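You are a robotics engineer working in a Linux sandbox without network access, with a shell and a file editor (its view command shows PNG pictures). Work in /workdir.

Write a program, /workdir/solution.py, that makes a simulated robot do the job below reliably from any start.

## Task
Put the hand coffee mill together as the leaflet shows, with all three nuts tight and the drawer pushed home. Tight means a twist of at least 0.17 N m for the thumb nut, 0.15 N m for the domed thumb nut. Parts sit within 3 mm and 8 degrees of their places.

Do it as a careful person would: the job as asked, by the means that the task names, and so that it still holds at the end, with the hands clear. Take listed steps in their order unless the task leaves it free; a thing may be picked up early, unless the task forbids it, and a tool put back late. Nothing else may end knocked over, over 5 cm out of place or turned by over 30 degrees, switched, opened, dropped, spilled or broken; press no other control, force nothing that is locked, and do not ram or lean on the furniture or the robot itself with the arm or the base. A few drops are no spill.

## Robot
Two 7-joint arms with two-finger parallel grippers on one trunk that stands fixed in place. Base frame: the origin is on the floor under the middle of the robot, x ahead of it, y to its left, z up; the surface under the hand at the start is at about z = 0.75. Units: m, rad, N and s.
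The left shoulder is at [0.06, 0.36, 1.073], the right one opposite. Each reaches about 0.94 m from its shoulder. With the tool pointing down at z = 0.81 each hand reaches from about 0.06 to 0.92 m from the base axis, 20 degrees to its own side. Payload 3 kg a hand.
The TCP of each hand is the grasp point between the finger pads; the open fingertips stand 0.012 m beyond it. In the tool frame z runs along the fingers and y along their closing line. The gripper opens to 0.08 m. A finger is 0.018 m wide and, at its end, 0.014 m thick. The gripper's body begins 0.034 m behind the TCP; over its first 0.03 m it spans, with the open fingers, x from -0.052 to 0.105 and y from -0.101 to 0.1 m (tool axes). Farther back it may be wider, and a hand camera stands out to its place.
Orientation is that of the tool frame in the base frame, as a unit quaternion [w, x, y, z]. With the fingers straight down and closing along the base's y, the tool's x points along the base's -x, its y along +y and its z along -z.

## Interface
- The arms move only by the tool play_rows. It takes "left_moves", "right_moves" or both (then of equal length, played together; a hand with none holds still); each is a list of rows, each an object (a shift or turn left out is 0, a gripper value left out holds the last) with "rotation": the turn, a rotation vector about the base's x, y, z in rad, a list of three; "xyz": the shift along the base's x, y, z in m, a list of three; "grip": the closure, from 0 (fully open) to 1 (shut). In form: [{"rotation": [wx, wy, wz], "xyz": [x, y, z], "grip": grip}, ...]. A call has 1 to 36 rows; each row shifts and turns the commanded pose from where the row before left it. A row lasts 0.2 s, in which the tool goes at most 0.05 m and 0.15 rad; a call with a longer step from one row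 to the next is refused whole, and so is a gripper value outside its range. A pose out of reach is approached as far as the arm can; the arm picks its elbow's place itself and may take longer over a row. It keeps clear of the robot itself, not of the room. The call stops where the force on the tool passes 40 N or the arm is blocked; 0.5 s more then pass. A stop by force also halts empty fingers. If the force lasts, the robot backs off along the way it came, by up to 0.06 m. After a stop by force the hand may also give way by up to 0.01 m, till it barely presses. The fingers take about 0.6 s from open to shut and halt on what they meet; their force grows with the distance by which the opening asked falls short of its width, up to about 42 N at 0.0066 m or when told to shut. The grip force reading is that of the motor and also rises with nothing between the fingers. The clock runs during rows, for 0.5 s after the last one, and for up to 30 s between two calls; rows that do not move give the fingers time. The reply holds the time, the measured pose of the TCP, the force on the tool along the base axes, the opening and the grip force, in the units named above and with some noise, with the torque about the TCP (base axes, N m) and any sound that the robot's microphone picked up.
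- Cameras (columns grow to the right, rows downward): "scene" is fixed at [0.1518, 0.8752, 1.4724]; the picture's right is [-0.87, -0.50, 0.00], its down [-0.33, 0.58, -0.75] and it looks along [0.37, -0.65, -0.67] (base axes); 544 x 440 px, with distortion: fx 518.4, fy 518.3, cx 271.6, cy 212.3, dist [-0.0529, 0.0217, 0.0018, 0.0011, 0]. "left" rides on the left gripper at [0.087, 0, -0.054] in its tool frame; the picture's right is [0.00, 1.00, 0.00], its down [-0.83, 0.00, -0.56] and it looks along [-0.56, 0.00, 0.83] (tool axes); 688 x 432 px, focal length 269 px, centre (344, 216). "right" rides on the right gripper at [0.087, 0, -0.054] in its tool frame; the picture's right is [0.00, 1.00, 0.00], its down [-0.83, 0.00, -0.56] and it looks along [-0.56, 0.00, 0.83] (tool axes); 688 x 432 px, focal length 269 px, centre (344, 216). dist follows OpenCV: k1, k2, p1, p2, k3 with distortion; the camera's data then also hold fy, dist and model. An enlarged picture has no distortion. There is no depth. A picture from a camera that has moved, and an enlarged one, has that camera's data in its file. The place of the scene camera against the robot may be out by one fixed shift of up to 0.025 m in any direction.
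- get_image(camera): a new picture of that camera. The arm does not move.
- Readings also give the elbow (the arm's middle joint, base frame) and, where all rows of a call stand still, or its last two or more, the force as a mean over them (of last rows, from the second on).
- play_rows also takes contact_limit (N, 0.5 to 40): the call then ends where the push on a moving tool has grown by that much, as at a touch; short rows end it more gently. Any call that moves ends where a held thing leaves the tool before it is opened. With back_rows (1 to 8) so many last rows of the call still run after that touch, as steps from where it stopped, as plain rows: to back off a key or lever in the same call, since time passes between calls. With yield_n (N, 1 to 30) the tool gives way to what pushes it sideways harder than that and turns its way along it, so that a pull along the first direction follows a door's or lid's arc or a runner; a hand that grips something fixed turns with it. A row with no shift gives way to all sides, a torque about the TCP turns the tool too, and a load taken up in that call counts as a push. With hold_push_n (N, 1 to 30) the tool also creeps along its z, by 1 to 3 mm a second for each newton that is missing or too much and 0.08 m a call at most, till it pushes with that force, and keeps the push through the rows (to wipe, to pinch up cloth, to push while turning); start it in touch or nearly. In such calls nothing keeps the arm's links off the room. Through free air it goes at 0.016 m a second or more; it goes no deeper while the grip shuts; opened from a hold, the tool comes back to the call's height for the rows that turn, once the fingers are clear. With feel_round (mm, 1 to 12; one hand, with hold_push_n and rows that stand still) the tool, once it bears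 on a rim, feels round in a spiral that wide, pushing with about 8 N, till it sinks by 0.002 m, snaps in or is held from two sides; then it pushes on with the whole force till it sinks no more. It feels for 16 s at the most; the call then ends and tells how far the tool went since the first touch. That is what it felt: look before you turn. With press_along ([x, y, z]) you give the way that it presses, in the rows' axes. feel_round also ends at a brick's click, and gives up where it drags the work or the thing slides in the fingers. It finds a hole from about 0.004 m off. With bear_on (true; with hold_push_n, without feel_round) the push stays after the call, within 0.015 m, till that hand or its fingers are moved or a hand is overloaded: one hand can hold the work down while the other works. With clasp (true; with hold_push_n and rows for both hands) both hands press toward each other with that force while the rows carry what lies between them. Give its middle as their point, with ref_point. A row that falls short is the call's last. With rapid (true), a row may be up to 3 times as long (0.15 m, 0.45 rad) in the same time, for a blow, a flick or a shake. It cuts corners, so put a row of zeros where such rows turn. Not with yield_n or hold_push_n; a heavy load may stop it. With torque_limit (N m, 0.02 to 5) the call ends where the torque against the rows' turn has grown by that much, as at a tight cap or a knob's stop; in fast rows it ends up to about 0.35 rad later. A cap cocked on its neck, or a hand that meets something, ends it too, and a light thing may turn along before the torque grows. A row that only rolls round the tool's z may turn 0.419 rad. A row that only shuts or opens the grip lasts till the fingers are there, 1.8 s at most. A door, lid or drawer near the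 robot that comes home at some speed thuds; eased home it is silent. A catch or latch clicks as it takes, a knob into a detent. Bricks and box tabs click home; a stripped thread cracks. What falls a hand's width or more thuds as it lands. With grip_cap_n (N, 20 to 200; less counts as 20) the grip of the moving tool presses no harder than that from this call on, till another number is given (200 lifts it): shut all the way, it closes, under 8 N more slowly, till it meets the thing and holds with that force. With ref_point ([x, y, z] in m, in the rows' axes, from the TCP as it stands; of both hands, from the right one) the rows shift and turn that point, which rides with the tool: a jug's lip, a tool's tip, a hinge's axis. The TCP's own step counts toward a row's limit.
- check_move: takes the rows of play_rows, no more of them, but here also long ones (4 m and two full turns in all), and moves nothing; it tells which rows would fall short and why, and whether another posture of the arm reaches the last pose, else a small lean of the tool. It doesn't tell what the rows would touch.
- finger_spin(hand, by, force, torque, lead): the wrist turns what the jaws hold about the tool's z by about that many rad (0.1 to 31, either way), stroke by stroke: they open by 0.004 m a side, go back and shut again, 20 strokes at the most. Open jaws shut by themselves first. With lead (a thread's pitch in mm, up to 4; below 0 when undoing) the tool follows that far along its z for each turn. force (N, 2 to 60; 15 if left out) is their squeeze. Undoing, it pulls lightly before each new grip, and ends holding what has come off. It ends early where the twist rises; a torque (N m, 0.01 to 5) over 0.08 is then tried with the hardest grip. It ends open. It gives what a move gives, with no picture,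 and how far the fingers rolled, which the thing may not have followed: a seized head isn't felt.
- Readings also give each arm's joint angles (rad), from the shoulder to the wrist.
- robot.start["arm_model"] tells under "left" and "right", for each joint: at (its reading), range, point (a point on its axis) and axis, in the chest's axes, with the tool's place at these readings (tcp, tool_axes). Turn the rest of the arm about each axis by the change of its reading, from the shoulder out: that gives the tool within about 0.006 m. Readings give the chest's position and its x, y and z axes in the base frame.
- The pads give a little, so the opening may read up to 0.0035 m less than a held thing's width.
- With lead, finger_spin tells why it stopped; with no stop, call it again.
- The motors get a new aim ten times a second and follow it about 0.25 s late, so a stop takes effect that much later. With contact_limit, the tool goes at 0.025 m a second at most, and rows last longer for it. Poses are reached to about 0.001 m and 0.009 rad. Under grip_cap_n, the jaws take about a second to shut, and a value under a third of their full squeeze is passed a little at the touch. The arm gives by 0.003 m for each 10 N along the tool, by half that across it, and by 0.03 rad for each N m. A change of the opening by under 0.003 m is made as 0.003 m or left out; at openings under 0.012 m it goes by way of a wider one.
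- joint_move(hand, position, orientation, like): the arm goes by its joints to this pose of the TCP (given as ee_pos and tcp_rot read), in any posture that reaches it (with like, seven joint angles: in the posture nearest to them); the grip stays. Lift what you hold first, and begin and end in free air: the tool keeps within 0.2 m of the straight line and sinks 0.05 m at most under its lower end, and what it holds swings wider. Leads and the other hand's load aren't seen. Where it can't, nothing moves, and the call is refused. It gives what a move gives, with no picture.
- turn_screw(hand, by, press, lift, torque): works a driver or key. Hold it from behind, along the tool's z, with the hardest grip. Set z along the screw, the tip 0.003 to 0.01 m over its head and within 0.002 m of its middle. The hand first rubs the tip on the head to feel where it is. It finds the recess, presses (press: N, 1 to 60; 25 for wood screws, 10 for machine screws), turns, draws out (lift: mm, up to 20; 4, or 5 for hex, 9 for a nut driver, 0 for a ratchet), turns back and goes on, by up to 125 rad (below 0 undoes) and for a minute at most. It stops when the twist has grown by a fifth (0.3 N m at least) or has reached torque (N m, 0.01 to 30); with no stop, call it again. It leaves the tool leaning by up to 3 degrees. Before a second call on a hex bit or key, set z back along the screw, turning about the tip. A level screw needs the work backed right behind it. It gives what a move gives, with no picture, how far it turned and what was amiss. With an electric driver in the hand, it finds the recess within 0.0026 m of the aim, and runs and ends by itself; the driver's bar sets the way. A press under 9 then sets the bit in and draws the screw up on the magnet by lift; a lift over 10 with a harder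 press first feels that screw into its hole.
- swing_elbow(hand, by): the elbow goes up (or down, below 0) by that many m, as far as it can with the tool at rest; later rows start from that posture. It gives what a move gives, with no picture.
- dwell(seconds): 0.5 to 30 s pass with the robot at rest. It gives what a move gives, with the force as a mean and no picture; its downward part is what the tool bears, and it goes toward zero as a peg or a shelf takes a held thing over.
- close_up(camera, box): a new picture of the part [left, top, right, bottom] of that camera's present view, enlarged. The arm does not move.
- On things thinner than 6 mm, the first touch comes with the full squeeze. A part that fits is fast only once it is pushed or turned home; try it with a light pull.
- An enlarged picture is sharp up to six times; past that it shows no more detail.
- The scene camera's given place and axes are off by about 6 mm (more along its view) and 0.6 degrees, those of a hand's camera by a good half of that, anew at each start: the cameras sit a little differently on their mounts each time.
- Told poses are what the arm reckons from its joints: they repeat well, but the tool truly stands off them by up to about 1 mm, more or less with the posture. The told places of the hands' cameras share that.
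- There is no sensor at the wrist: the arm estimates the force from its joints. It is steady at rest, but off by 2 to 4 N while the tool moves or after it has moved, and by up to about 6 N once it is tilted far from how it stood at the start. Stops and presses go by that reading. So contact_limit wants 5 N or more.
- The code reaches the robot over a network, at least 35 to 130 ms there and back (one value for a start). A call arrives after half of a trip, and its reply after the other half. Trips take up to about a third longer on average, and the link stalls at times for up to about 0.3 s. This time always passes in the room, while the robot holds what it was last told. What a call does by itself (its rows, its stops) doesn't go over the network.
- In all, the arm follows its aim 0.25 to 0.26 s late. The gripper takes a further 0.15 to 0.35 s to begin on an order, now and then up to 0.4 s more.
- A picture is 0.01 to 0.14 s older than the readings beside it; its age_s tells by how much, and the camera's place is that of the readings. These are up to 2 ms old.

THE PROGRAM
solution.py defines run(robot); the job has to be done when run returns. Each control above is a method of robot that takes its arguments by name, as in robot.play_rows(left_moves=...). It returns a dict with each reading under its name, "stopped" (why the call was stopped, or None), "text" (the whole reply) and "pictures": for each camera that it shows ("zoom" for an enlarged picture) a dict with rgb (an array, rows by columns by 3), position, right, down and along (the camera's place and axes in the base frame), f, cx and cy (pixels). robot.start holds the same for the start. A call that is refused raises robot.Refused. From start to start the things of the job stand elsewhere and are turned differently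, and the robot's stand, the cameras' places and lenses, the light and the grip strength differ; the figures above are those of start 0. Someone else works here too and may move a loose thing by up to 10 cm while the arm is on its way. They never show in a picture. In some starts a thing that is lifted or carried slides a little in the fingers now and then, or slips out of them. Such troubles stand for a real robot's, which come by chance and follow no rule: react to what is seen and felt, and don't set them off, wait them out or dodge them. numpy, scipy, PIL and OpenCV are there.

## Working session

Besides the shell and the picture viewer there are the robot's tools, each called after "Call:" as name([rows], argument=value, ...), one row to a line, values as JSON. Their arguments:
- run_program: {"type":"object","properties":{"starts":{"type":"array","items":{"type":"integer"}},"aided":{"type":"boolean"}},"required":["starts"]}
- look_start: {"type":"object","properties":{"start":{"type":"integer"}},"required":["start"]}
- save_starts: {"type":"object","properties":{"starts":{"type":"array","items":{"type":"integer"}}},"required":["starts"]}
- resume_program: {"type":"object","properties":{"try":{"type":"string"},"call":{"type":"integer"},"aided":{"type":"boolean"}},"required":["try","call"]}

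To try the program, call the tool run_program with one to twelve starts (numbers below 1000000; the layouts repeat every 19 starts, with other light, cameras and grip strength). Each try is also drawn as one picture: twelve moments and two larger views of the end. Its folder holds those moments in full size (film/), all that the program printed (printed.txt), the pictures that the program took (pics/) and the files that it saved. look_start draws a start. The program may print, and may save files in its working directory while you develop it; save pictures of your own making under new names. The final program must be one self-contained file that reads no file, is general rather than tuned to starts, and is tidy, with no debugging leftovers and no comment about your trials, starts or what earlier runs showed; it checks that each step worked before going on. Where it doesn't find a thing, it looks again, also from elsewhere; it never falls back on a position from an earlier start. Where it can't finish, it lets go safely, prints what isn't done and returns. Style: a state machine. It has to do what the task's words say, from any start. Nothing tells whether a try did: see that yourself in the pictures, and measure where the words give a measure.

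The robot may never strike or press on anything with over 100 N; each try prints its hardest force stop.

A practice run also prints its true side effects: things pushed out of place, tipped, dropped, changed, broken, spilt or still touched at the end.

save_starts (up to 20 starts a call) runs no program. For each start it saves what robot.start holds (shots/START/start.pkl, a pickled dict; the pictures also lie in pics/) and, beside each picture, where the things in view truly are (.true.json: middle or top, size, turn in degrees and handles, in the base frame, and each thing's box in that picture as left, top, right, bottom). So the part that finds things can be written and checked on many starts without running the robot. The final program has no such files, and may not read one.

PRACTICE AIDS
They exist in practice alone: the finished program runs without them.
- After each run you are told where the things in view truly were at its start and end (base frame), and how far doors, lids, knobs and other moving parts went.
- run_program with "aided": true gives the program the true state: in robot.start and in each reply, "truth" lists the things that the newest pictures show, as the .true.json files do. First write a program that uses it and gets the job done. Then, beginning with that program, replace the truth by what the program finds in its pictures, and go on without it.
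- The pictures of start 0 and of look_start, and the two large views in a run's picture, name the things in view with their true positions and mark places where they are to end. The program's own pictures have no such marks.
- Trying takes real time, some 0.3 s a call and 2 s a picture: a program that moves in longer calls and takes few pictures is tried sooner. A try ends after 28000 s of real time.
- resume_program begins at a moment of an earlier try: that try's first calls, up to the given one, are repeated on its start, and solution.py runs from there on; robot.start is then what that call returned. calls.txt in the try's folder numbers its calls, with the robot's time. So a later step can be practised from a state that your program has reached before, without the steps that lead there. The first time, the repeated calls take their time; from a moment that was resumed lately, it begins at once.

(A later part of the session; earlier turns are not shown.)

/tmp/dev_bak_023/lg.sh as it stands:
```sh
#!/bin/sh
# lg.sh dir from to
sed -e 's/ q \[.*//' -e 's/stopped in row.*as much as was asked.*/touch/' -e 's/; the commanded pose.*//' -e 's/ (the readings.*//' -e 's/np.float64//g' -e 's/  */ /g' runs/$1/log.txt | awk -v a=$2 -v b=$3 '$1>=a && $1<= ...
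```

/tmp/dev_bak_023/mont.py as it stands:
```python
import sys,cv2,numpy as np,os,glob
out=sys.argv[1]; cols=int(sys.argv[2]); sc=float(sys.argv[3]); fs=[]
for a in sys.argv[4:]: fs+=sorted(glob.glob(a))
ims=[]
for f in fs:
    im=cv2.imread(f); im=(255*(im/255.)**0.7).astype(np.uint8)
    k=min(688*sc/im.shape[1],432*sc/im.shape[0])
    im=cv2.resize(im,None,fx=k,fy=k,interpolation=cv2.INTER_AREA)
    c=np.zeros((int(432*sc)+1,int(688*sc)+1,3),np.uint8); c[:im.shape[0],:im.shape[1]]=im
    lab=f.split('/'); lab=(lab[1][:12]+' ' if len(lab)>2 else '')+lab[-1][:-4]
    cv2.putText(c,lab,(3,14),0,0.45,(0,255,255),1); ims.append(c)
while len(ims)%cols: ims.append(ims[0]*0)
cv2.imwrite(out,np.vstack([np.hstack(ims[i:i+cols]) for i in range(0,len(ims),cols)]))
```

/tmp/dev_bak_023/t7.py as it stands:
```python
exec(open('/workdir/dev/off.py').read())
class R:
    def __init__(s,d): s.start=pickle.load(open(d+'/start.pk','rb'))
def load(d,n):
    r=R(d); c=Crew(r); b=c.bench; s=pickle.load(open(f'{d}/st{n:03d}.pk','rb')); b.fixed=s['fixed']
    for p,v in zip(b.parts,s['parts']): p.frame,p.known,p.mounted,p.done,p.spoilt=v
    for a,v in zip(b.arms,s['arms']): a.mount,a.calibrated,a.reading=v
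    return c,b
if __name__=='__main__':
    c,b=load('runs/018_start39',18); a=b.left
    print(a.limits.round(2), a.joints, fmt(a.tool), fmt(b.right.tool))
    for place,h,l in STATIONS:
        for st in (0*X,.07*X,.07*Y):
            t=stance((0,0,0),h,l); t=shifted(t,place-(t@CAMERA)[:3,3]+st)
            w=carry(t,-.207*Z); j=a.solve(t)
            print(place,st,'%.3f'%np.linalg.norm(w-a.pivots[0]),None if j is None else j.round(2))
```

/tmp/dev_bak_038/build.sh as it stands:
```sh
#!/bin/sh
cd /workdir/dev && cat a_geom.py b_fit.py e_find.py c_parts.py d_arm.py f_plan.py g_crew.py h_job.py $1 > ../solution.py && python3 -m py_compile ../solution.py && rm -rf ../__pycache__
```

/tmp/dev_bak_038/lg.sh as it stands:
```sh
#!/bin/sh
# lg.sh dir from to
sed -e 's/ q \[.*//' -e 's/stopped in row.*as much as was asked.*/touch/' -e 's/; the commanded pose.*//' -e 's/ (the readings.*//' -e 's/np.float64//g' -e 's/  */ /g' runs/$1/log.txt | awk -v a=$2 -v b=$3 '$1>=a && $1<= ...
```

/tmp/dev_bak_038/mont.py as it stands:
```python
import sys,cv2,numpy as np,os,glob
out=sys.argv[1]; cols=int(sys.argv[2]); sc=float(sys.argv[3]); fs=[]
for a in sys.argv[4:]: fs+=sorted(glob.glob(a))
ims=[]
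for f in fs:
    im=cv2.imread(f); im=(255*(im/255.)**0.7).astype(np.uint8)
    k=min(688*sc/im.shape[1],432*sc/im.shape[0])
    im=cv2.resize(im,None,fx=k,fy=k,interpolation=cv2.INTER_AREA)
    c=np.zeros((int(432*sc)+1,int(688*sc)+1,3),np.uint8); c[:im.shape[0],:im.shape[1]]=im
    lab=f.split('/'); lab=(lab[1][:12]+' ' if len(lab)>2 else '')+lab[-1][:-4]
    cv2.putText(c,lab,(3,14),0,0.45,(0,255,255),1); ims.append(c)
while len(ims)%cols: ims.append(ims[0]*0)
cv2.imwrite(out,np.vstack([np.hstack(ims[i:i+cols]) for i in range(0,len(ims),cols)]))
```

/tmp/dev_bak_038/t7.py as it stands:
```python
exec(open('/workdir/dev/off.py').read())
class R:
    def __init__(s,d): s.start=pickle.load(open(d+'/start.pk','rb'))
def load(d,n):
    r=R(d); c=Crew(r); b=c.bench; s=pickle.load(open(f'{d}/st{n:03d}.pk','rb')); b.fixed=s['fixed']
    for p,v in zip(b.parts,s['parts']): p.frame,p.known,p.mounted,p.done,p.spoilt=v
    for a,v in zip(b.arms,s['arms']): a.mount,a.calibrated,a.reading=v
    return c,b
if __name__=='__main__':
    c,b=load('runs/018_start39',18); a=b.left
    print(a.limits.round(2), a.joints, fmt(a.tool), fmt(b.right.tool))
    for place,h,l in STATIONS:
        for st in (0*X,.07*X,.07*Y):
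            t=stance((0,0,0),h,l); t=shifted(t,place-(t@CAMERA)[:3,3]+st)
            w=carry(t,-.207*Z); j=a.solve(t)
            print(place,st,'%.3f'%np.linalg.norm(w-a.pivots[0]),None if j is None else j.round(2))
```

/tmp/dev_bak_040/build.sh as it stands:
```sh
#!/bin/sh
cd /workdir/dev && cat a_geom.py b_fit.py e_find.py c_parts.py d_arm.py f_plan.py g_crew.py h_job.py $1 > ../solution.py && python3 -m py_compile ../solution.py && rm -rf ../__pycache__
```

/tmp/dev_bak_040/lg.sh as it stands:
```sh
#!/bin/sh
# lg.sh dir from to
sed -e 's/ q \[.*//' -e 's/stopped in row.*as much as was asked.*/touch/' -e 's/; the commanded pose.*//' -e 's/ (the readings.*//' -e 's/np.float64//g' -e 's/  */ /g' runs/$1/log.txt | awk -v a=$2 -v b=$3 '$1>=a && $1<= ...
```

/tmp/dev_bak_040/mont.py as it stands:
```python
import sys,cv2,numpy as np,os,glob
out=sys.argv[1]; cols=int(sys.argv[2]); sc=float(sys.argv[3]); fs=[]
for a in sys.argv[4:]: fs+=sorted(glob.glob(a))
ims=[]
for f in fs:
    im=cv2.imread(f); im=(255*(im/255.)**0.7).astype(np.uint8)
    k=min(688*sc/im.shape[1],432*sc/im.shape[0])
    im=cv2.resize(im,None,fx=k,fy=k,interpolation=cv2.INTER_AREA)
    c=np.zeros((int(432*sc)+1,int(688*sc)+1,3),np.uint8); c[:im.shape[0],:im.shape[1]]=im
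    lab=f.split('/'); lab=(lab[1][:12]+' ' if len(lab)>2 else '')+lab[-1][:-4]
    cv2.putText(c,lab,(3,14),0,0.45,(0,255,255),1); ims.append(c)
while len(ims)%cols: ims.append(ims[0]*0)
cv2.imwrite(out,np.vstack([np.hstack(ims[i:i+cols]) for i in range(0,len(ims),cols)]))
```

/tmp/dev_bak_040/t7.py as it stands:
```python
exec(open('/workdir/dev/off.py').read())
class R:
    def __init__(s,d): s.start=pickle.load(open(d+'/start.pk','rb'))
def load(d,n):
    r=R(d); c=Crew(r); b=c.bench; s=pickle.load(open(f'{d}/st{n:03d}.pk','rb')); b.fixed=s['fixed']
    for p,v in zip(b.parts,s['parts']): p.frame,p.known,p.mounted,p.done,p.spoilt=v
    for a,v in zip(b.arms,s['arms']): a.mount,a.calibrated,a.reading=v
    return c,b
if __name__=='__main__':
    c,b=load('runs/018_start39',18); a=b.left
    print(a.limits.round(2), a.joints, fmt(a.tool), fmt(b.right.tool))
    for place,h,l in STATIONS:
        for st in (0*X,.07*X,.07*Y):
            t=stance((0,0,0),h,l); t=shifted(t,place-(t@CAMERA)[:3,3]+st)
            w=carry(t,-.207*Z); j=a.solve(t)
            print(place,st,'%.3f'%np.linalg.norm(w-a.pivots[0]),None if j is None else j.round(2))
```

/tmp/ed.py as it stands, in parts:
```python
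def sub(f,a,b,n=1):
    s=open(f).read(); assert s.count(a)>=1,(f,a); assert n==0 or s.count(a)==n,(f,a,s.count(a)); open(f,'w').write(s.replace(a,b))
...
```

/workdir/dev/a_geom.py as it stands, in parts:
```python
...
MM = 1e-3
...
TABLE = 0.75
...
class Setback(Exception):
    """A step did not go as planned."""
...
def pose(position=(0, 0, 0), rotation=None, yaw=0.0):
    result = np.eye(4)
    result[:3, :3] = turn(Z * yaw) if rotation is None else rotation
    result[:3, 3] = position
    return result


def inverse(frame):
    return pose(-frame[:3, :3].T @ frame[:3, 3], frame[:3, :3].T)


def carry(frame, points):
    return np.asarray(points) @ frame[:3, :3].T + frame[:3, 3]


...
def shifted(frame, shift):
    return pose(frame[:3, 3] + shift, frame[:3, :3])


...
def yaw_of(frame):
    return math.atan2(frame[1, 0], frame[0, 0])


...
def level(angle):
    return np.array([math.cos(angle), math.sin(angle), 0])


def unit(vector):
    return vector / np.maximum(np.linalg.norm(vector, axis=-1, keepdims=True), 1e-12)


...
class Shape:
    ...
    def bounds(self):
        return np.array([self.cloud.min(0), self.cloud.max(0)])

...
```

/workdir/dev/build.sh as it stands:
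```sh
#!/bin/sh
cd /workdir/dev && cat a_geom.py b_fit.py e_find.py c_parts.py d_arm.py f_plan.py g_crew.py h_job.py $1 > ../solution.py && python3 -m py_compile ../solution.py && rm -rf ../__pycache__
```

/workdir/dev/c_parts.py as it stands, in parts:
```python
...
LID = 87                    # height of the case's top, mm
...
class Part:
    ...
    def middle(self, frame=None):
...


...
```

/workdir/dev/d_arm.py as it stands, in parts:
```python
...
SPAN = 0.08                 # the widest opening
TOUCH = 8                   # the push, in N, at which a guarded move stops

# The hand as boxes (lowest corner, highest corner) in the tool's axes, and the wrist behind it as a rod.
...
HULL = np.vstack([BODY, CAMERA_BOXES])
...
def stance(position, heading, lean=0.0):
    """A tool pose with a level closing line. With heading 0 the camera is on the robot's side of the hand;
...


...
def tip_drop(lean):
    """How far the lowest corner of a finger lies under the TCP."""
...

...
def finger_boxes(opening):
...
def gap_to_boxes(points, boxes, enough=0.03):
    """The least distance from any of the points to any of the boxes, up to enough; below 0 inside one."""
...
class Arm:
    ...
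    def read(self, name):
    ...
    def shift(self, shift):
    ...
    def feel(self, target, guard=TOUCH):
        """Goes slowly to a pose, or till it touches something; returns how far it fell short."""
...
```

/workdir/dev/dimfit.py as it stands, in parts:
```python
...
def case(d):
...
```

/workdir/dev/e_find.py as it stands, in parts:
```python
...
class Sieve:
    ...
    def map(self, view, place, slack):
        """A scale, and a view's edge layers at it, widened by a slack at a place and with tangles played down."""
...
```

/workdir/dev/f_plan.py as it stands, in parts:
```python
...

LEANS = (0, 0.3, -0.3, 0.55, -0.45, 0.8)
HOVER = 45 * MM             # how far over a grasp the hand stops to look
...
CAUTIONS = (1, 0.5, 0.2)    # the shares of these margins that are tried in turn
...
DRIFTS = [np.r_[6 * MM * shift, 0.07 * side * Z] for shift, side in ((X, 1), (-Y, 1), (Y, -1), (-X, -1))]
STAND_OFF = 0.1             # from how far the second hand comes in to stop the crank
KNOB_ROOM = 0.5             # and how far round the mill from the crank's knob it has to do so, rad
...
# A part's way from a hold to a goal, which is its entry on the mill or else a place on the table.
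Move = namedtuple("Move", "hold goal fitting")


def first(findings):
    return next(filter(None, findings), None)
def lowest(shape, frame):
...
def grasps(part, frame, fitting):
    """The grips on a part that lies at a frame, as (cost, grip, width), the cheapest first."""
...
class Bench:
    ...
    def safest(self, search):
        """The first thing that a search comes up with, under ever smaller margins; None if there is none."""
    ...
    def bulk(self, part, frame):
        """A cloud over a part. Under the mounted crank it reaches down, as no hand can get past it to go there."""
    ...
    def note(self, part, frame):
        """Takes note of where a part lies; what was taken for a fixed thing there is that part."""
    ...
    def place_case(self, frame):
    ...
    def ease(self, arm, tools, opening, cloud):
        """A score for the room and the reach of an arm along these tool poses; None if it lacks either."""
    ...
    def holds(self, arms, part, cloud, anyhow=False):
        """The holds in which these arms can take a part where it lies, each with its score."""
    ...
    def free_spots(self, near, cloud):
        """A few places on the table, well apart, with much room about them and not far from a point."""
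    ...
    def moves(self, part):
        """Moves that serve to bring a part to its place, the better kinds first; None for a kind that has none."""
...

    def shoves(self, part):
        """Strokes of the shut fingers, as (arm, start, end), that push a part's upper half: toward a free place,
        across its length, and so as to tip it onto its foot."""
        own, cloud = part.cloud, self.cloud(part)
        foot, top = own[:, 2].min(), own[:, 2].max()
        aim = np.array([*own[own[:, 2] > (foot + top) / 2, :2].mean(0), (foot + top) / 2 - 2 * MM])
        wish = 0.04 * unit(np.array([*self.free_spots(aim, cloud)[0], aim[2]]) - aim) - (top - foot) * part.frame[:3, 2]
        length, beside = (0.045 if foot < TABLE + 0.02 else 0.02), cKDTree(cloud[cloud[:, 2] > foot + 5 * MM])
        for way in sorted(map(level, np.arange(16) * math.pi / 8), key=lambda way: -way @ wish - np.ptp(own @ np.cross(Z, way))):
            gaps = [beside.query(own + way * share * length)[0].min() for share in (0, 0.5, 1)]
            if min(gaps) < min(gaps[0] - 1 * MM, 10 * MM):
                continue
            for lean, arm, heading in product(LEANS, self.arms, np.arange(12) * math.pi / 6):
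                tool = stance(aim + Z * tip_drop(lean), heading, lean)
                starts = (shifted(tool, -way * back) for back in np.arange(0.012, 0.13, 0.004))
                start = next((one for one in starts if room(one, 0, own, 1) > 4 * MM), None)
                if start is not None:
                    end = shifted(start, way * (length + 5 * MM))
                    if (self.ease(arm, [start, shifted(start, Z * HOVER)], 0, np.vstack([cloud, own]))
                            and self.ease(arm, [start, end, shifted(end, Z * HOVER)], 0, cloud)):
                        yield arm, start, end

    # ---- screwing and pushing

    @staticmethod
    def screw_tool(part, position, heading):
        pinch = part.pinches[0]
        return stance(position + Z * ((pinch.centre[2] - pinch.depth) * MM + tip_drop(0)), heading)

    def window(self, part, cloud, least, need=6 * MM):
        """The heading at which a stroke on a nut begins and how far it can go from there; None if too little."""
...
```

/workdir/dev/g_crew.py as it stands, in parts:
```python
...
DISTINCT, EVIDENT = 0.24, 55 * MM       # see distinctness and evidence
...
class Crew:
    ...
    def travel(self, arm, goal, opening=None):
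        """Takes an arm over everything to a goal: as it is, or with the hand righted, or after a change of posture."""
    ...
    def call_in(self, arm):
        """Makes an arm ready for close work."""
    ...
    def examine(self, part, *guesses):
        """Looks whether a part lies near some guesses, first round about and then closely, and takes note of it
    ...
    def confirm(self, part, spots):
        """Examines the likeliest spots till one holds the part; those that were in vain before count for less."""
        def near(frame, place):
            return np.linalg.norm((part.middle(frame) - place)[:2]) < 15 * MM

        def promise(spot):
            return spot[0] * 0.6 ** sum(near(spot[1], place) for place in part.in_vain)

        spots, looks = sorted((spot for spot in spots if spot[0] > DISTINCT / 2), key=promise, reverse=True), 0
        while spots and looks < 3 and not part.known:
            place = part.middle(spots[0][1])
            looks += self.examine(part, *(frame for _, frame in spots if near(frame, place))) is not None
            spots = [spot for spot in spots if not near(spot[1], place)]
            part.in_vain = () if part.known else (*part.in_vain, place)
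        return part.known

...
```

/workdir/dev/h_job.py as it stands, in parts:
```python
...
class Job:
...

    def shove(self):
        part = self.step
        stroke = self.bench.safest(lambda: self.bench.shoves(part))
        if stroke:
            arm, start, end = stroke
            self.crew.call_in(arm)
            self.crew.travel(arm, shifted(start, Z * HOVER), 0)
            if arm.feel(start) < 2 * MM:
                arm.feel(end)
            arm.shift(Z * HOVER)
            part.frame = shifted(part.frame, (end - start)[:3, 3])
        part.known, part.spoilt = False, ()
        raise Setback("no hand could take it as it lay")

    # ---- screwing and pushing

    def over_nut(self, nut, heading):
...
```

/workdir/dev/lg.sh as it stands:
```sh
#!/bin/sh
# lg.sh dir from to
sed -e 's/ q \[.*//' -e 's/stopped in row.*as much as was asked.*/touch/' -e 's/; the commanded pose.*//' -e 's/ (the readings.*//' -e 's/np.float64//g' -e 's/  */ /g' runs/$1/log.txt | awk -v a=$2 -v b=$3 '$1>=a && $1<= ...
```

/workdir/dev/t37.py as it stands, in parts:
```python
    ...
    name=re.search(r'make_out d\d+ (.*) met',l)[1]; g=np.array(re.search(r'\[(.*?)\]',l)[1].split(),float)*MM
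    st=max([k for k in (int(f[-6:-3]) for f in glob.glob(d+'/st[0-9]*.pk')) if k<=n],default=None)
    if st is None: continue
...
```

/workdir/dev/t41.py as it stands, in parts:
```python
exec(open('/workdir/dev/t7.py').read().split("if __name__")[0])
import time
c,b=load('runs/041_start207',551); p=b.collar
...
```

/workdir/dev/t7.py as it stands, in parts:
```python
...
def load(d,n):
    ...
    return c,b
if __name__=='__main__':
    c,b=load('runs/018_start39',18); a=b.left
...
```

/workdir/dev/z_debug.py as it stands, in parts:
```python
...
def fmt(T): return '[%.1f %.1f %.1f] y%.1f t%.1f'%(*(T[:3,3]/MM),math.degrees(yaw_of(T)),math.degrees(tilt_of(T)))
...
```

```bash
cd /workdir && python3 dev/mont.py /tmp/m.png 2 0.9 runs/041_start207/d102_ex0.jpg runs/041_start207/d102_ex1.jpg runs/041_start207/d103_ex0.jpg runs/041_start207/d103_ex1.jpg; cat >> dev/t41.py <<'EOF'
tool=p.frame@[g for c_,g,w in grasps(p,p.frame,False) if abs(c_-9.6*MM)<1e-5][2]
for name,cl in [('fixed',b.fixed)]+[(q.name,q.cloud) for q in b.parts if q.frame is not None and q is not p]:
    loc=carry(inverse(tool),cl); g=[gap_to_boxes(loc,HULL[i:i+1])/MM for i in range(len(HULL))]
    if min(g)<20: print(name,np.round(g,1))
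near=b.fixed[np.linalg.norm(b.fixed[:,:2]-p.middle()[:2],axis=1)<.15]; print(len(near), near[:,2].max() if len(near) else '')
EOF
OMP_NUM_THREADS=1 python3 dev/t41.py | tail -5
```

```text
9.6 h2.19 lean 0.80 str True room -3.5 fing -1.2 hull -2.9 ik True None
fixed [19.1 30.  30.  30.  30. ]
case [20.9 28.2 30.  10.9 23.3]
hopper [29.1 28.4 30.  -4.  30. ]
96 0.7803301
```

View /tmp/m.png

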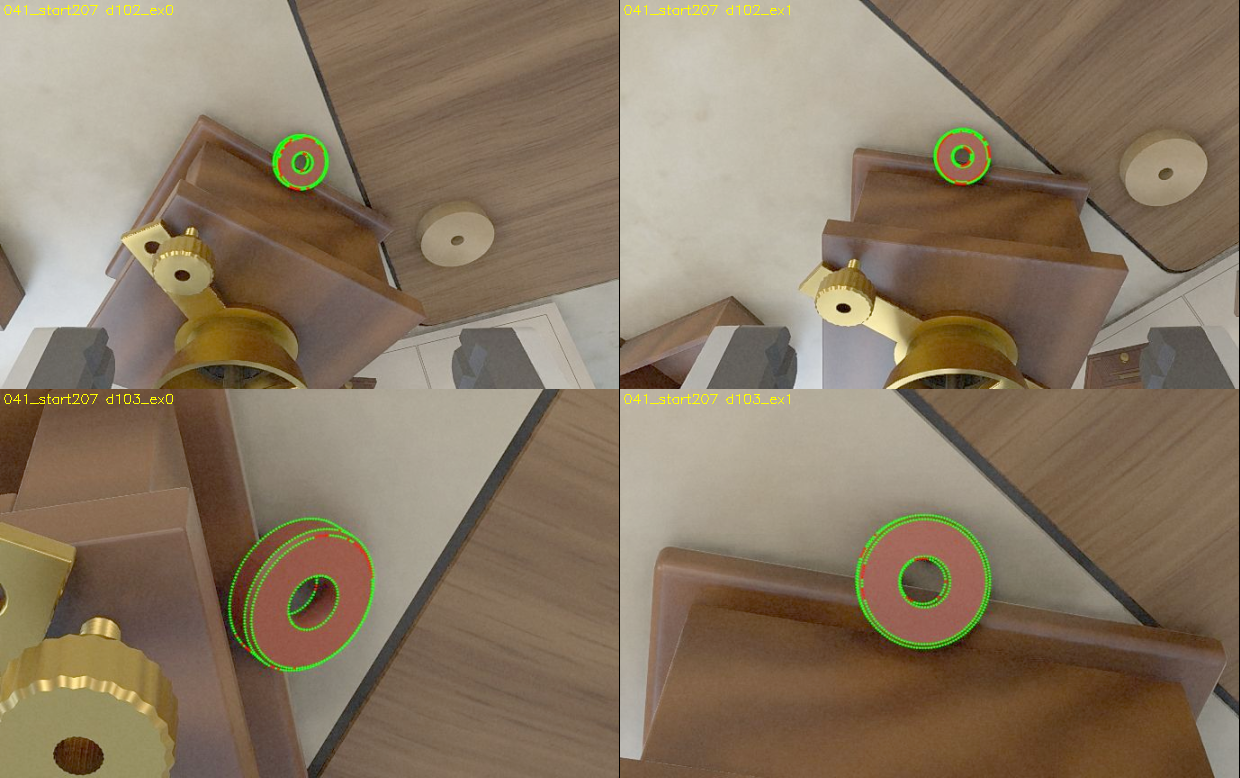

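```bash
cd /workdir && cat > dev/t42.py <<'EOF'
exec(open('/workdir/dev/t7.py').read().split("if __name__")[0])
import time,glob,sys
def stage(d,idx):
    for f in sorted(glob.glob(d+'/st[0-9]*.pk')):
        s=pickle.load(open(f,'rb'))
        if all(p[3] for p in s['parts'][:idx]): return int(f[-6:-3])
for a in sys.argv[1:]:
    d,idx=a.split(':'); d='runs/'+d.replace('s','_start'); idx=int(idx); n=stage(d,idx); out=[]; t0=time.time()
    for k in range(4):
        for along in (-35,10):
            c,b=load(d,n); p=b.parts[idx]; r=np.ptp(p.shape.bounds,axis=0)[1]/2
            p.frame=b.case.frame@pose(yaw=k*math.pi/2)@pose((75*MM+r,along*MM,0),yaw=math.pi/2); p.frame=shifted(p.frame,(p.frame[:3,3]-p.middle())*(1,1,0)); p.known=True
            m=b.safest(lambda:b.moves(p))
            if m: out.append(('F' if m.fitting else 'a' if m.hold.part is p else 'o')+str(CAUTIONS.index(b.caution)))
            else:
                s=b.safest(lambda:b.shoves(p)); out.append('--' if not s else ('M' if len(s)>3 and s[1] is not p else 's')+str(CAUTIONS.index(b.caution)))
    print(a,p.name,fmt(b.case.frame),' '.join(out),'%.0fs'%(time.time()-t0),flush=True)
EOF
export OMP_NUM_THREADS=1; ls runs | grep 038; (timeout 550 python3 dev/t42.py 038s94:6 038s95:5 038s96:8 > /tmp/o1 2>&1 &) ; timeout 550 python3 dev/t42.py 038s97:6 038s98:8 038s100:5; sleep 5; cat /tmp/o1
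```

```text
038_start100
038_start101
038_start102
038_start103
038_start94
038_start95
038_start96
038_start97
038_start98
038_start99
038s97:6 collar [661.6 208.4 750.2] yaw -168.6 tilt 0.07 F1 F1 -- F1 -- -- -- F1 311s
038s94:6 collar [701.2 194.4 750.1] yaw -179.3 tilt 0.14 F1 F1 -- -- -- -- -- F1 282s
```

```bash
cd /workdir && cat /tmp/o1; cat /tmp/ed.py; head -30 dev/a_geom.py; cat > /tmp/e1.py <<'EOF'
exec(open('/tmp/ed.py').read())
s=open(P).read()
i=s.index('    def shoves(self, part):'); j=s.index('    # ---- screwing and pushing')
s=s[:i]+'''    def strokes(self, part, own, cloud, aim, shift):
        """The shoves by which shut fingers, and no more of the hand, move a part with its own cloud by a shift."""
        for lean, arm, heading in product(LEANS, self.arms, np.arange(12) * math.pi / 6):
            tool = stance(aim + Z * tip_drop(lean), heading, lean)
            starts = (shifted(tool, -unit(shift) * back) for back in np.arange(0.012, 0.13, 0.004))
            start = next((one for one in starts if gap_to_boxes(carry(inverse(one), own), finger_boxes(0)) > 4 * MM), None)
            if start is not None and gap_to_boxes(carry(inverse(start), own), HULL) > 10 * MM:
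                end = shifted(start, shift + unit(shift) * 5 * MM)
                if (self.ease(arm, [start, shifted(start, Z * HOVER)], 0, np.vstack([cloud, own]))
                        and self.ease(arm, [start, end], 0, cloud)):
                    yield Shove(arm, part, start, end)

    def mill_shoves(self, part):
        """Shoves that push the mill, by the edge of its top, away from a part that lies on the table close by."""
        frame, mill = self.case.frame, [self.case, *(one for one in self.parts if one.mounted)]
        x, y, _ = carry(inverse(frame), part.middle())
        way = -level(yaw_of(frame) + round(2 * math.atan2(y, x) / math.pi) * math.pi / 2)
        gap, room_left = (gap_to_boxes(carry(inverse(place), cloud), self.case.shape.bounds[None], 0.1)
                          for place, cloud in ((frame, part.cloud), (shifted(frame, way * 0.025), self.fixed)))
        if gap < 0.02 and room_left > 8 * MM and lowest(part.shape, part.frame) < TABLE + 5 * MM:
            yield from self.strokes(self.case, np.vstack([self.bulk(one, one.frame) for one in mill]), self.cloud(*mill),
                                    carry(frame, Z * (LID - 14) * MM) - way * 0.07, way * 0.025)

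    def shoves(self, part):
        """Shoves that get a part free of the mill, or else push its upper half: toward a free place, across its
        length, and so as to tip it onto its foot."""
        yield from self.mill_shoves(part)
        own, cloud = part.cloud, self.cloud(part)
        foot, top = own[:, 2].min(), own[:, 2].max()
        aim = np.array([*own[own[:, 2] > (foot + top) / 2, :2].mean(0), (foot + top) / 2 - 2 * MM])
        wish = 0.04 * unit(np.array([*self.free_spots(aim, cloud)[0], aim[2]]) - aim) - (top - foot) * part.frame[:3, 2]
        length, beside = (0.045 if foot < TABLE + 0.02 else 0.02), cKDTree(cloud[cloud[:, 2] > foot + 5 * MM])
        for way in sorted(map(level, np.arange(16) * math.pi / 8), key=lambda way: -way @ wish - np.ptp(own @ np.cross(Z, way))):
            gaps = [beside.query(own + way * share * length)[0].min() for share in (0, 0.5, 1)]
            if min(gaps) >= min(gaps[0] - 1 * MM, 10 * MM):
                yield from self.strokes(part, own, cloud, aim, way * length)

'''+s[j:]
open(P,'w').write(s)
sub(P,'''Move = namedtuple("Move", "hold goal fitting")
''','''Move = namedtuple("Move", "hold goal fitting")
# A push on a part with the shut fingers, from one tool pose to another.
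Shove = namedtuple("Shove", "arm part start end")
''')
sub(P,'LEANS = (0, 0.3, -0.3, 0.55, -0.45, 0.8)','LEANS = (0, 0.3, -0.3, 0.55, -0.45, 0.8, 0.9)')
s=open(H).read()
i=s.index('    def shove(self):'); j=s.index('    # ---- screwing and pushing')
s=s[:i]+'''    def shove(self):
        crew, bench, part = self.crew, self.bench, self.step
        shove = bench.safest(lambda: bench.shoves(part))
        part.known, part.spoilt = False, ()
        if shove:
            arm, pushed, start, end = shove
            crew.call_in(arm)
            crew.travel(arm, shifted(start, Z * HOVER), 0)
            self.ways_out[arm] = arm.tool
            if arm.feel(start) < 2 * MM:
                arm.feel(end, FIRM if pushed is bench.case else TOUCH)
                bench.note(pushed, shifted(pushed.frame, (arm.tool - start)[:3, 3] * (1, 1, 0)))
                pushed.known = False
        raise Setback("no hand could take it as it lay")

'''+s[j:]
open(H,'w').write(s)
sub(D,'''TOUCH = 8                   # the push, in N, at which a guarded move stops
''','''TOUCH, FIRM = 8, 25         # the push, in N, at which a guarded move stops, and one that is to shift the mill
''')
sub(G,'''            looks += self.examine(part, *(frame for _, frame in spots if near(frame, place))) is not None
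''','''            there = self.examine(part, *(frame for _, frame in spots if near(frame, place)))
            if there is None and promise(spots[0]) > DISTINCT:
                self.bench.note(part, spots[0][1])
            looks += there is not None
''')
sub(G,'''        """Examines the likeliest spots till one holds the part; those that were in vain before count for less."""''',
'''        """Examines the likeliest spots till one holds the part; those that were in vain before count for less.
        A distinct one that no arm can look at from two sides is taken on trust."""''')
EOF
python3 /tmp/e1.py && cat dev/off.py
```

```text
038s94:6 collar [701.2 194.4 750.1] yaw -179.3 tilt 0.14 F1 F1 -- -- -- -- -- F1 282s
def sub(f,a,b,n=1):
    s=open(f).read(); assert s.count(a)>=1,(f,a); assert n==0 or s.count(a)==n,(f,a,s.count(a)); open(f,'w').write(s.replace(a,b))
A,B,C,D,E,P,G,H=['/workdir/dev/'+x+'.py' for x in 'a_geom b_fit c_parts d_arm e_find f_plan g_crew h_job'.split()]
import math
from collections import Counter, namedtuple
from contextlib import suppress
from dataclasses import dataclass, replace
from enum import Enum, auto
from functools import cached_property
from itertools import islice, product

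import cv2
import numpy as np
from scipy.spatial import ConvexHull, cKDTree
from scipy.spatial.transform import Rotation

MM = 1e-3
X, Y, Z = np.eye(3)
TABLE = 0.75
NEAR_EDGE = 0.25            # the table begins beyond this x


class Setback(Exception):
    """A step did not go as planned."""


# --------------------------------------------------------------------------- poses

def turn(vector):
    return cv2.Rodrigues(np.asarray(vector, float))[0]


def turn_between(start, end):
import sys,time,pickle; sys.path.insert(0,'/workdir/dev'); import sv,lay
for f in 'a_geom b_fit e_find c_parts d_arm f_plan g_crew h_job'.split(): exec(compile(open(f'/workdir/dev/{f}.py').read(),f,'exec'))
NM={'mill case':'case','burr spindle':'spindle','ring burr':'ring','hopper':'hopper','thumb nut':'nut','thrust collar':'collar','crank':'crank','domed thumb nut':'dome','grounds drawer':'drawer'}
def tp(t): n=NM[t['name']]; return pose(t['centre'][:2]+[TABLE],yaw=math.radians(t['yaw']))@pose({'crank':(-.0438,0,0),'drawer':(0,-.0447,0)}.get(n,(0,0,0)))
def fmt(T): return '[%.1f %.1f %.1f] yaw %.1f tilt %.2f'%(*(T[:3,3]/MM),math.degrees(yaw_of(T)),math.degrees(tilt_of(T)))
class R0:
    def __init__(s,k): s.start=pickle.load(open(f'/workdir/shots/{k}/start.pkl','rb'))
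def bench(k):
    r=R0(k); b=Bench(Arm(r,'left'),Arm(r,'right')); T=lay.truth(k); nuts=list(b.nuts); fx=[]
    for t in T:
        n=NM.get(t['name'])
        if n:
            p=(nuts.pop(0) if nuts else b.case) if n=="nut" else getattr(b,n)
            if not p.known: p.frame=tp(t); p.known=True
        elif 'syrup' in t['name']:
            fx.append(carry(pose(t['centre'][:2]+[TABLE],yaw=math.radians(t['yaw'])),Shape(2).box((-25,25),(-25,25),(0,105)).box((-10,10),(-10,10),(105,132)).cloud))
            if 'vanilla' in t['name']: sh=np.array(t['centre'])-(.628,-.165,.816)
    L=([np.array(t['centre']) for t in T if 'leaflet' in t['name']]+[np.array((.91,.33,0))])[0]-sh
    for y0,y1,x0 in((L[1]-.21,L[1]+.21,L[0]-.0965),(-.6,-.185,.82)):
        fx.append(np.array([(x0+s*.12,y,TABLE+s*.265) for s in np.arange(0,1,.02) for y in np.arange(y0,y1,.006)])+sh)
    fx.append(carry(pose(np.array((.72,.41,.75))+sh),Shape(2).lathe([(0,0),(22,0),(22,15),(0,15)]).cloud))
    b.fixed=np.vstack(fx); return b
def desc(m,fr):
    if m is None: return None
    t=fr@m.hold.grip; g=m.goal@m.hold.grip
    return '%s %s h%.1f>%.1f lean %.2f %s'%(m.hold.arm.side[0],m.hold.part.name[:6],heading_of(t),heading_of(g),math.atan2(t[2,0],-t[2,2]),'fit' if m.fitting else 'to '+fmt(m.goal))
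```

```bash
cd /workdir && cat > dev/t43.py <<'EOF'
exec(open('/workdir/dev/t42.py').read().split("for a in sys.argv")[0])
for a in sys.argv[1:]:
    d,idx=a.split(':'); d='runs/'+d.replace('s','_start'); idx=int(idx); n=stage(d,idx); out=[]; t0=time.time()
    for k in range(4):
        for along in (-20,):
            c,b=load(d,n); p=b.parts[idx]; r=np.ptp(p.shape.bounds,axis=0)[1]/2
            p.frame=b.case.frame@pose(yaw=k*math.pi/2)@pose((75*MM+r,along*MM,0),yaw=math.pi/2); p.frame=shifted(p.frame,(p.frame[:3,3]-p.middle())*(1,1,0)); p.known=True
            o=''
            for it in range(3):
                b.caution=0.5; cl=b.cloud(p); h=next(b.holds(b.arms,p,cl),None)
                if h: o+='H'; break
                s=b.safest(lambda:b.mill_shoves(p))
                if not s: o+='-'; break
                o+='M%d'%CAUTIONS.index(b.caution); b.place_case(shifted(b.case.frame,(s.end-s.start)[:3,3]*25/30))
            out.append(o)
    print(a,p.name,fmt(b.case.frame),' '.join(out),'%.0fs'%(time.time()-t0),flush=True)
EOF
export OMP_NUM_THREADS=1; (timeout 550 python3 dev/t43.py 038s94:6 038s95:5 038s96:8 038s102:7 038s103:3 > /tmp/o1 2>&1 &) ; timeout 550 python3 dev/t43.py 038s97:6 038s98:8 038s100:5 038s98:2 038s97:4; sleep 20; cat /tmp/o1
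```

```text
038s97:6 collar [661.6 208.4 750.2] yaw -168.6 tilt 0.07 H H M0- H 3s
038s98:8 domed nut [667.5 279.4 750.2] yaw -53.8 tilt 0.01 M0H - M0H M0H 8s
038s100:5 second thumb nut [585.8 297.7 750.1] yaw -164.3 tilt 0.02 H M0- M0H H 5s
038s98:2 ring burr [665.1 262.7 750.0] yaw -55.2 tilt 0.03 H H H H 1s
038s97:4 first thumb nut [662.1 183.7 749.8] yaw -170.3 tilt 0.04 H H M0- M0H 4s
038s94:6 collar [701.2 194.4 750.1] yaw -179.3 tilt 0.14 H M0- - H 5s
038s95:5 second thumb nut [591.7 292.6 750.3] yaw -2.7 tilt 0.13 M0H H M0H M0H 5s
038s96:8 domed nut [739.0 269.4 749.8] yaw -155.9 tilt 0.02 M0H M0H - M0H 7s
038s102:7 crank [599.9 309.4 750.1] yaw -41.6 tilt 0.06 M0H H M0H H 3s
038s103:3 hopper [593.6 219.1 750.0] yaw -54.5 tilt 0.01 H H H H 0s
```

```bash
cd /workdir && cat > /tmp/e2.py <<'EOF'
exec(open('/tmp/ed.py').read())
s=open(P).read()
i=s.index('    def mill_shoves(self, part):'); j=s.index('    def shoves(self, part):')
s=s[:i]+'''    def mill_shoves(self, part):
        """Shoves that push the mill, by the edge of its top, away from a part on the table that it hems in."""
        frame, mill = self.case.frame, [self.case, *(one for one in self.parts if one.mounted)]
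        x, y, _ = carry(inverse(frame), part.middle())
        way = -level(yaw_of(frame) + round(2 * math.atan2(y, x) / math.pi) * math.pi / 2)
        ahead = carry(inverse(shifted(frame, way * SHUNT)), self.fixed)
        if (lowest(part.shape, part.frame) < TABLE + 5 * MM and gap_to_boxes(ahead, self.case.shape.bounds[None]) > 5 * MM
                and any(self.holds(self.arms, part, self.cloud(part, *mill)))
                and not any(self.holds(self.arms, part, self.cloud(part)))):
            yield from self.strokes(self.case, np.vstack([self.bulk(one, one.frame) for one in mill]), self.cloud(*mill),
                                    carry(frame, Z * (LID - 14) * MM) - way * 0.07, way * SHUNT)

'''+s[j:]
open(P,'w').write(s)
sub(P,'''STAND_OFF = 0.1 ''','''SHUNT = 25 * MM             # how far the mill is pushed at a time to get at a part beside it
STAND_OFF = 0.1 ''')
EOF
python3 /tmp/e2.py; sed -i 's/for it in range(3)/for it in range(5)/' dev/t43.py
export OMP_NUM_THREADS=1; (timeout 550 python3 dev/t43.py 038s94:6 038s96:8 > /tmp/o1 2>&1 &) ; timeout 550 python3 dev/t43.py 038s97:6 038s98:8 038s100:5 038s97:4; sleep 2; cat /tmp/o1
```

```text
038s97:6 collar [661.6 208.4 750.2] yaw -168.6 tilt 0.07 H H M0M0M0H H 8s
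038s98:8 domed nut [667.5 279.4 750.2] yaw -53.8 tilt 0.01 M0H - M0H M0H 15s
038s100:5 second thumb nut [585.8 297.7 750.1] yaw -164.3 tilt 0.02 H M0M0H M0H H 9s
038s97:4 first thumb nut [662.1 183.7 749.8] yaw -170.3 tilt 0.04 H H M0M0M0H M0H 10s
038s94:6 collar [701.2 194.4 750.1] yaw -179.3 tilt 0.14 H M0M0H - H 12s
038s96:8 domed nut [739.0 269.4 749.8] yaw -155.9 tilt 0.02 M0H M0H - M0H 15s
```

```bash
cd /workdir && cat dev/res.sh dev/z_res.py; sed -n 548,555p runs/041_start207/calls.txt | cut -c1-160
```

```text
#!/bin/sh
# res.sh dir call [extra python]
cat > /workdir/dev/z_x1.py <<EE

def run(robot):
  try:
    j=resumed(robot,'$1',$2); b=j.bench; c=j.crew; j.measured=True
    global TIME_ALLOWED
    TIME_ALLOWED=_T[0]+${4:-300}; _CAP[0]=TIME_ALLOWED+200
    $3
    j.survey0=j.survey
    def first():
        j.survey=j.survey0; return State.PLAN
    j.survey=first; j.run()
  except BaseException: log(traceback.format_exc())
EE
sh /workdir/dev/build.sh "z_debug.py z_res.py z_x1.py"

class _Proxy:
    def __init__(s,robot,start): s._r=robot; s.start=start
    def __getattr__(s,n): return getattr(s._r,n)
def resumed(robot,d,n):
    d='/workdir/runs/'+d; j=_J[0]=Job(_Proxy(robot,pickle.load(open(d+'/start.pk','rb')))); j._start=j.bench.left.robot.start
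    pickle.dump(j._start,open('start.pk','wb'))
    b=j.bench; s=pickle.load(open(f'{d}/st{n:03d}.pk','rb')); b.fixed=s['fixed'].astype(float); j.surveyed=True
    for p,v in zip(b.parts,s['parts']): p.frame,p.known,p.mounted,p.done,p.spoilt=v
    for a,v in zip(b.arms,s['arms']): a.mount,a.calibrated,a.reading=v
    for a in b.arms: a.play([{}])
    _T[0]=max(a.reading['t'] for a in b.arms); _C[0]=n
    j.step=next(p for p in b.parts if not p.done)
    return j
548 1253.9 s play_rows
549 1254.0 s close_up
550 1256.7 s play_rows
551 1256.9 s close_up
552 1289.6 s play_rows
553 1289.7 s close_up
554 1292.7 s play_rows
555 1292.8 s close_up
```

```bash
cd /workdir && sh dev/res.sh 041_start207 551 pass 330
```

```text
(no output)
```

Call:
resume_program(try="041_start207", call=551, aided=true)

```text
start 207: the program ran to its end; ended at 1652 s after 187 calls; force stops 1, the hardest at 40 N; side effects: none; picture: runs/042_start207/film.png
truly, at the start (base frame, m): mill case middle [0.66, 0.402, 0.802], turned -85.0 degrees; burr spindle middle [0.681, 0.264, 0.808], turned -80.0 degrees; ring burr middle [0.409, 0.385, 0.765], turned -57.0 degrees; hopper middle [0.689, 0.669, 0.777], turned 157.0 degrees; thrust collar middle [0.542, 0.475, 0.754], turned 123.0 degrees; crank middle [0.723, 0.067, 0.769], turned -159.0 degrees; grounds drawer middle [0.554, 0.137, 0.771], turned -19.0 degrees; thumb nut middle [0.47, 0.31, 0.759], turned -105.0 degrees; thumb nut middle [0.318, 0.248, 0.759], turned -133.0 degrees; domed thumb nut middle [0.734, 0.141, 0.76], turned -67.0 degrees; vanilla syrup middle [0.578, -0.065, 0.816], turned -84.0 degrees; mint syrup middle [0.508, -0.14, 0.816], turned -87.0 degrees; cherry syrup middle [0.668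, -0.145, 0.816], turned -98.0 degrees
truly, at the end (base frame, m): mill case middle [0.642, 0.354, 0.802], turned -55.0 degrees; burr spindle middle [0.641, 0.352, 0.863], turned -114.0 degrees; ring burr middle [0.642, 0.353, 0.832], turned -56.0 degrees; hopper middle [0.64, 0.352, 0.864], turned -176.0 degrees; thrust collar middle [0.64, 0.351, 0.895], turned -100.0 degrees; crank middle [0.622, 0.309, 0.912], turned -114.0 degrees; grounds drawer middle [0.554, 0.137, 0.771], turned -19.0 degrees; thumb nut middle [0.723, 0.339, 0.856], turned 79.0 degrees; thumb nut middle [0.561, 0.368, 0.856], turned 31.0 degrees; domed thumb nut middle [0.639, 0.35, 0.922], turned -109.0 degrees; dip pump middle [0.683, -0.505, 0.832], turned -90.0 degrees
collar: the left arm was stopped: stopped in row 31 (left hand): the force on the tool passed its limit at 40 N (the readings are from after the stop); the commanded pose is now the measured one
collar: no hand could take it as it lay
domed nut: the domed nut is not on its thread
Not done: domed nut, drawer.
```

```bash
cd /workdir; sh dev/lg.sh 042_start207 0 1700 230 | head -90
```

```text
1258.6 c551 PLAN collar
1258.6 c551 FIND collar
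1264.2 c555 make_out d000 collar met 0.62 ev 254 [575.5 434.3 765.3] y-176.6 t147.3 -> [578.7 430.4 757.7] y-166.3 t32.6
1275.2 c559 make_out d001 collar met 0.83 ev 367 [578.7 430.4 757.7] y-166.3 t32.6 -> [575.9 434.1 764.5] y-66.5 t147.4
1275.2 c559 PLAN collar
1275.2 c559 move left collar at [575.9 434.1 764.5] y-66.5 t147.4 h2.2>2.2 lean 0.90>0.32 to [480.0 580.0 758.2] y-64.6 t179.3 cpu 20.8
1275.2 c559 GRASP collar
1307.8 c560 call play_rows 32.6s stopped in row 31 (left hand): the force on the tool passed its limit at 40 N
1307.8 c560 travel: the left arm was stopped: stopped in row 31 (left hand): the force on the tool passed its limit at 40 N
1307.8 c560 SETBACK the left arm was stopped: stopped in row 31 (left hand): the force on the tool passed its limit at 40 N
1307.8 c560 RECOVER collar
1307.8 c560 PLAN collar
1307.8 c560 SHOVE collar
1329.3 c562 feel short 0.6 F [-0.9, 0.3, 1.9] side [0.5 0.3 0.6]
1331.1 c563 feel short 2.2 F [-4.7, 7.3, 0.7] side [-0.7 2.2 -0.2]
1331.1 c563 SETBACK no hand could take it as it lay
1331.1 c563 RECOVER collar
1332.5 c564 PLAN collar
1332.5 c564 FIND collar
1349.7 c572 call swing_elbow 1.6s None 
1355.9 c577 spot case 0.24 [642.7 353.6 750.2] y34.5 t0.1 | 0.10 [628.9 344.0 750.2] y34.3 t0.0 | 0.03 [664.4 372.1 749.1] y128.1 t0.0 tint [[0.37, -0.25], [0.34, -0.26]]
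1355.9 c577 orient [642.7 353.6 750.2] y-55.5 t0.0 tops [0.51, 0.48] fronts [63, -36, -10, -20]
1379.3 c585 calib left [-2.73 0.71 -4.63] [ 0.0013 -0.0024 0.0006] met 0.63 [642.7 353.2 750.5] y-55.5 t0.0
1379.3 c585 orient [642.7 353.2 750.5] y-55.5 t0.0 tops [0.63, 0.54] fronts [133, -20, -5, -13]
1379.3 c585 PLAN collar
1379.3 c585 FIND collar
1390.1 c589 make_out d002 collar met 0.75 ev 324 [575.9 434.1 764.5] y-66.5 t147.4 -> [574.5 433.0 750.9] y80.7 t0.2
1401.5 c593 make_out d003 collar met 0.84 ev 384 [574.5 433.0 750.9] y80.7 t0.2 -> [574.7 432.9 751.1] y10.7 t0.2
1401.5 c593 PLAN collar
1401.5 c593 move left collar at [574.7 432.9 751.1] y10.7 t0.2 h2.3>1.1 lean 0.80>0.80 fit cpu 4.1
1401.5 c593 GRASP collar
1418.2 c595 call swing_elbow 1.4s None 
1418.2 c596 fit d004 match collar met 0.78 d [-0.1 0.3 -0.3] [0. 0. 0.1] rel [-104.5 -10.8 0.3] y66.2 t0.2
1420.9 c598 feel short 0.7 F [1.0, -0.4, -0.2] side [0.7 0. 0.7]
1425.2 c602 grip 30.2 27.6
1426.2 c604 fit d005 match collar met 0.74 d [-0.5 0.4 0.1] [-0. 0. -0.] rel [-104.6 -11.1 19.9] y66.2 t0.1
1426.2 c604 CARRY collar
1430.4 c605 SEAT collar
1430.4 c606 fit d006 match collar met 0.72 d [ 0.4 -0.1 -0.4] [ 0.2 0. -0. ] rel [0.5 0.9 175.0] y0.3 t0.4
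1430.4 c607 fit d007 sight_case case met 0.82 d [ 0.1 0.4 -0.2] [ 0. -0. -0.] [642.8 353.6 750.3] y-55.5 t0.0
1430.4 c608 square d008 [0.74, 0.75, 0.68, 0.7] False [-0.5 0.5 154.8] y34.4 t0.0
1434.8 c611 feel short 1.1 F [-1.9, 1.2, 6.7] side [-0.1 0.2 1.1]
1436.1 c612 grip 41.2 0.0
1437.9 c614 CHECK collar
1437.9 c615 fit d009 sight_case case met 0.88 d [ 0.1 -0.2 0.2] [0. 0. 0.] [642.9 353.4 750.5] y-55.5 t0.0
1437.9 c616 fit d010 match collar met 0.73 d [-0.3 1. 0.4] [-0. 0.2 -0. ] rel [-1.1 0.3 141.5] y-0.0 t0.2
1437.9 c616 PLAN collar
1437.9 c616 MEASURE crank
1440.7 c618 fit d011 sight_case case met 0.74 d [-0.5 -0.5 -0.2] [0. 0. 0.] [642.4 352.9 750.3] y-55.5 t0.0
1440.7 c619 square d012 [0.72, 0.72, 0.7, 0.72] True [-0.6 0.2 154.9] y42.7 t0.0
1440.7 c619 PLAN crank
1440.7 c619 move left crank at [764.1 81.6 749.0] y-159.6 t0.1 h-2.3>-0.2 lean -0.00>-0.00 to [346.3 287.9 750.0] y-39.6 t0.0 cpu 3.7
1440.7 c619 GRASP crank
1451.3 c621 fit d013 match crank met 0.83 d [-0.6 0.4 1.2] [-0.1 -0. 0.6] [763.6 82.1 750.2] y-159.0 t0.1
1454.0 c623 feel short -0.7 F [0.1, 0.4, -0.4] side [-0.7 0.7 -0.7]
1458.0 c627 grip 24.5 28.0
1459.1 c629 fit d014 match crank met 0.83 d [ 0.8 -0.4 1.6] [-0.2 -0.3 0.4] [763.4 82.2 771.9] y-158.5 t0.4
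1459.1 c629 CARRY crank
1464.8 c630 SET_DOWN crank
1464.8 c631 fit d015 match crank met 0.76 d [ 0.1 -1.3 -0.6] [-0.3 -0.1 -0.4] [347.3 286.8 763.2] y-39.9 t0.5
1469.2 c635 feel short 1.7 F [-0.9, 0.9, 0.7] side [-0.4 0.3 1.7]
1470.2 c636 grip 34.4 0.0
1471.4 c638 fit d016 match crank met 0.76 d [-0.5 0.7 0.9] [ 0. -0. 0.3] [345.3 288.8 750.9] y-39.3 t0.0
1471.4 c638 PLAN crank
1471.4 c638 move left crank at [345.3 288.8 750.9] y-39.3 t0.0 h-0.7>-0.2 lean 0.30>0.30 fit cpu 0.2
1471.4 c638 GRASP crank
1474.9 c640 fit d017 match crank met 0.71 d [ 0.1 -0.3 -0.4] [0. 0. 0.] [345.4 288.5 750.5] y-39.3 t0.1
1477.6 c642 feel short -0.1 F [-1.5, 0.6, 1.8] side [-0.1 -0.1 -0.1]
1479.0 c643 grip 11.3 27.9
1480.1 c645 fit d018 match crank met 0.75 d [ 0. -0.5 0.7] [-0.9 -1.6 0.1] [345.1 288.3 770.9] y-39.2 t1.7
1480.1 c645 CARRY crank
1484.9 c646 SEAT crank
1484.9 c647 fit d019 match crank met 0.77 d [-0.5 -0.3 0.7] [-0.1 -0.7 0. ] rel [0.4 0.8 184.0] y42.3 t0.8
1484.9 c648 fit d020 sight_case case met 0.85 d [ 0. -0. -0.2] [0. 0. 0.2] [642.4 352.9 750.1] y-55.3 t0.0
1484.9 c649 square d021 [0.79, 0.79, 0.61, 0.77] False [-0.4 0.3 154.8] y42.7 t0.0
1490.5 c653 feel short 2.0 F [-1.7, 0.8, 2.1] side [ 0.4 -0.8 2.1]
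1491.8 c654 grip 20.3 0.1
1493.6 c656 CHECK crank
1493.6 c657 fit d022 sight_case case met 0.86 d [0.2 0.3 0.5] [ 0. 0. -0.2] [642.6 353.3 750.6] y-55.5 t0.0
1493.6 c658 fit d023 match crank met 0.56 d [0.7 0.1 0.4] [ 0.4 2.4 -0.2] rel [0.3 0.6 151.4] y42.4 t2.4
1493.6 c658 fit d024 match crank met 0.61 d [ 0.5 0.1 -0.5] [ 1.3 7.8 -0.1] rel [0.2 0.5 150.5] y42.6 t7.9
1493.6 c658 PLAN crank
1493.6 c658 move left domed nut at [734.2 139.9 749.6] y0.0 t0.0 h1.0>0.1 lean -0.00>-0.00 fit cpu 0.4
1493.6 c658 GRASP domed nut
1498.7 c660 fit d025 match domed met 0.58 d [0.7 0.7 0.4] [-0. 0. 0.] [734.8 140.5 750.0] y0.0 t0.0
1498.7 c660 fit d026 match domed met 0.58 d [0.5 0.4 0.8] [-0. 0. 0.] [734.7 140.3 750.4] y0.0 t0.1
1501.5 c662 feel short 0.2 F [-1.0, 1.0, 1.9] side [-0.3 0.1 0.2]
1505.3 c666 grip 24.1 28.5
1506.3 c668 fit d027 match domed met 0.71 d [ 0.2 -0.3 1.1] [ 0. -0.2 -0. ] [734.9 140.6 770.3] y0.0 t0.2
1506.3 c668 CARRY domed nut
```

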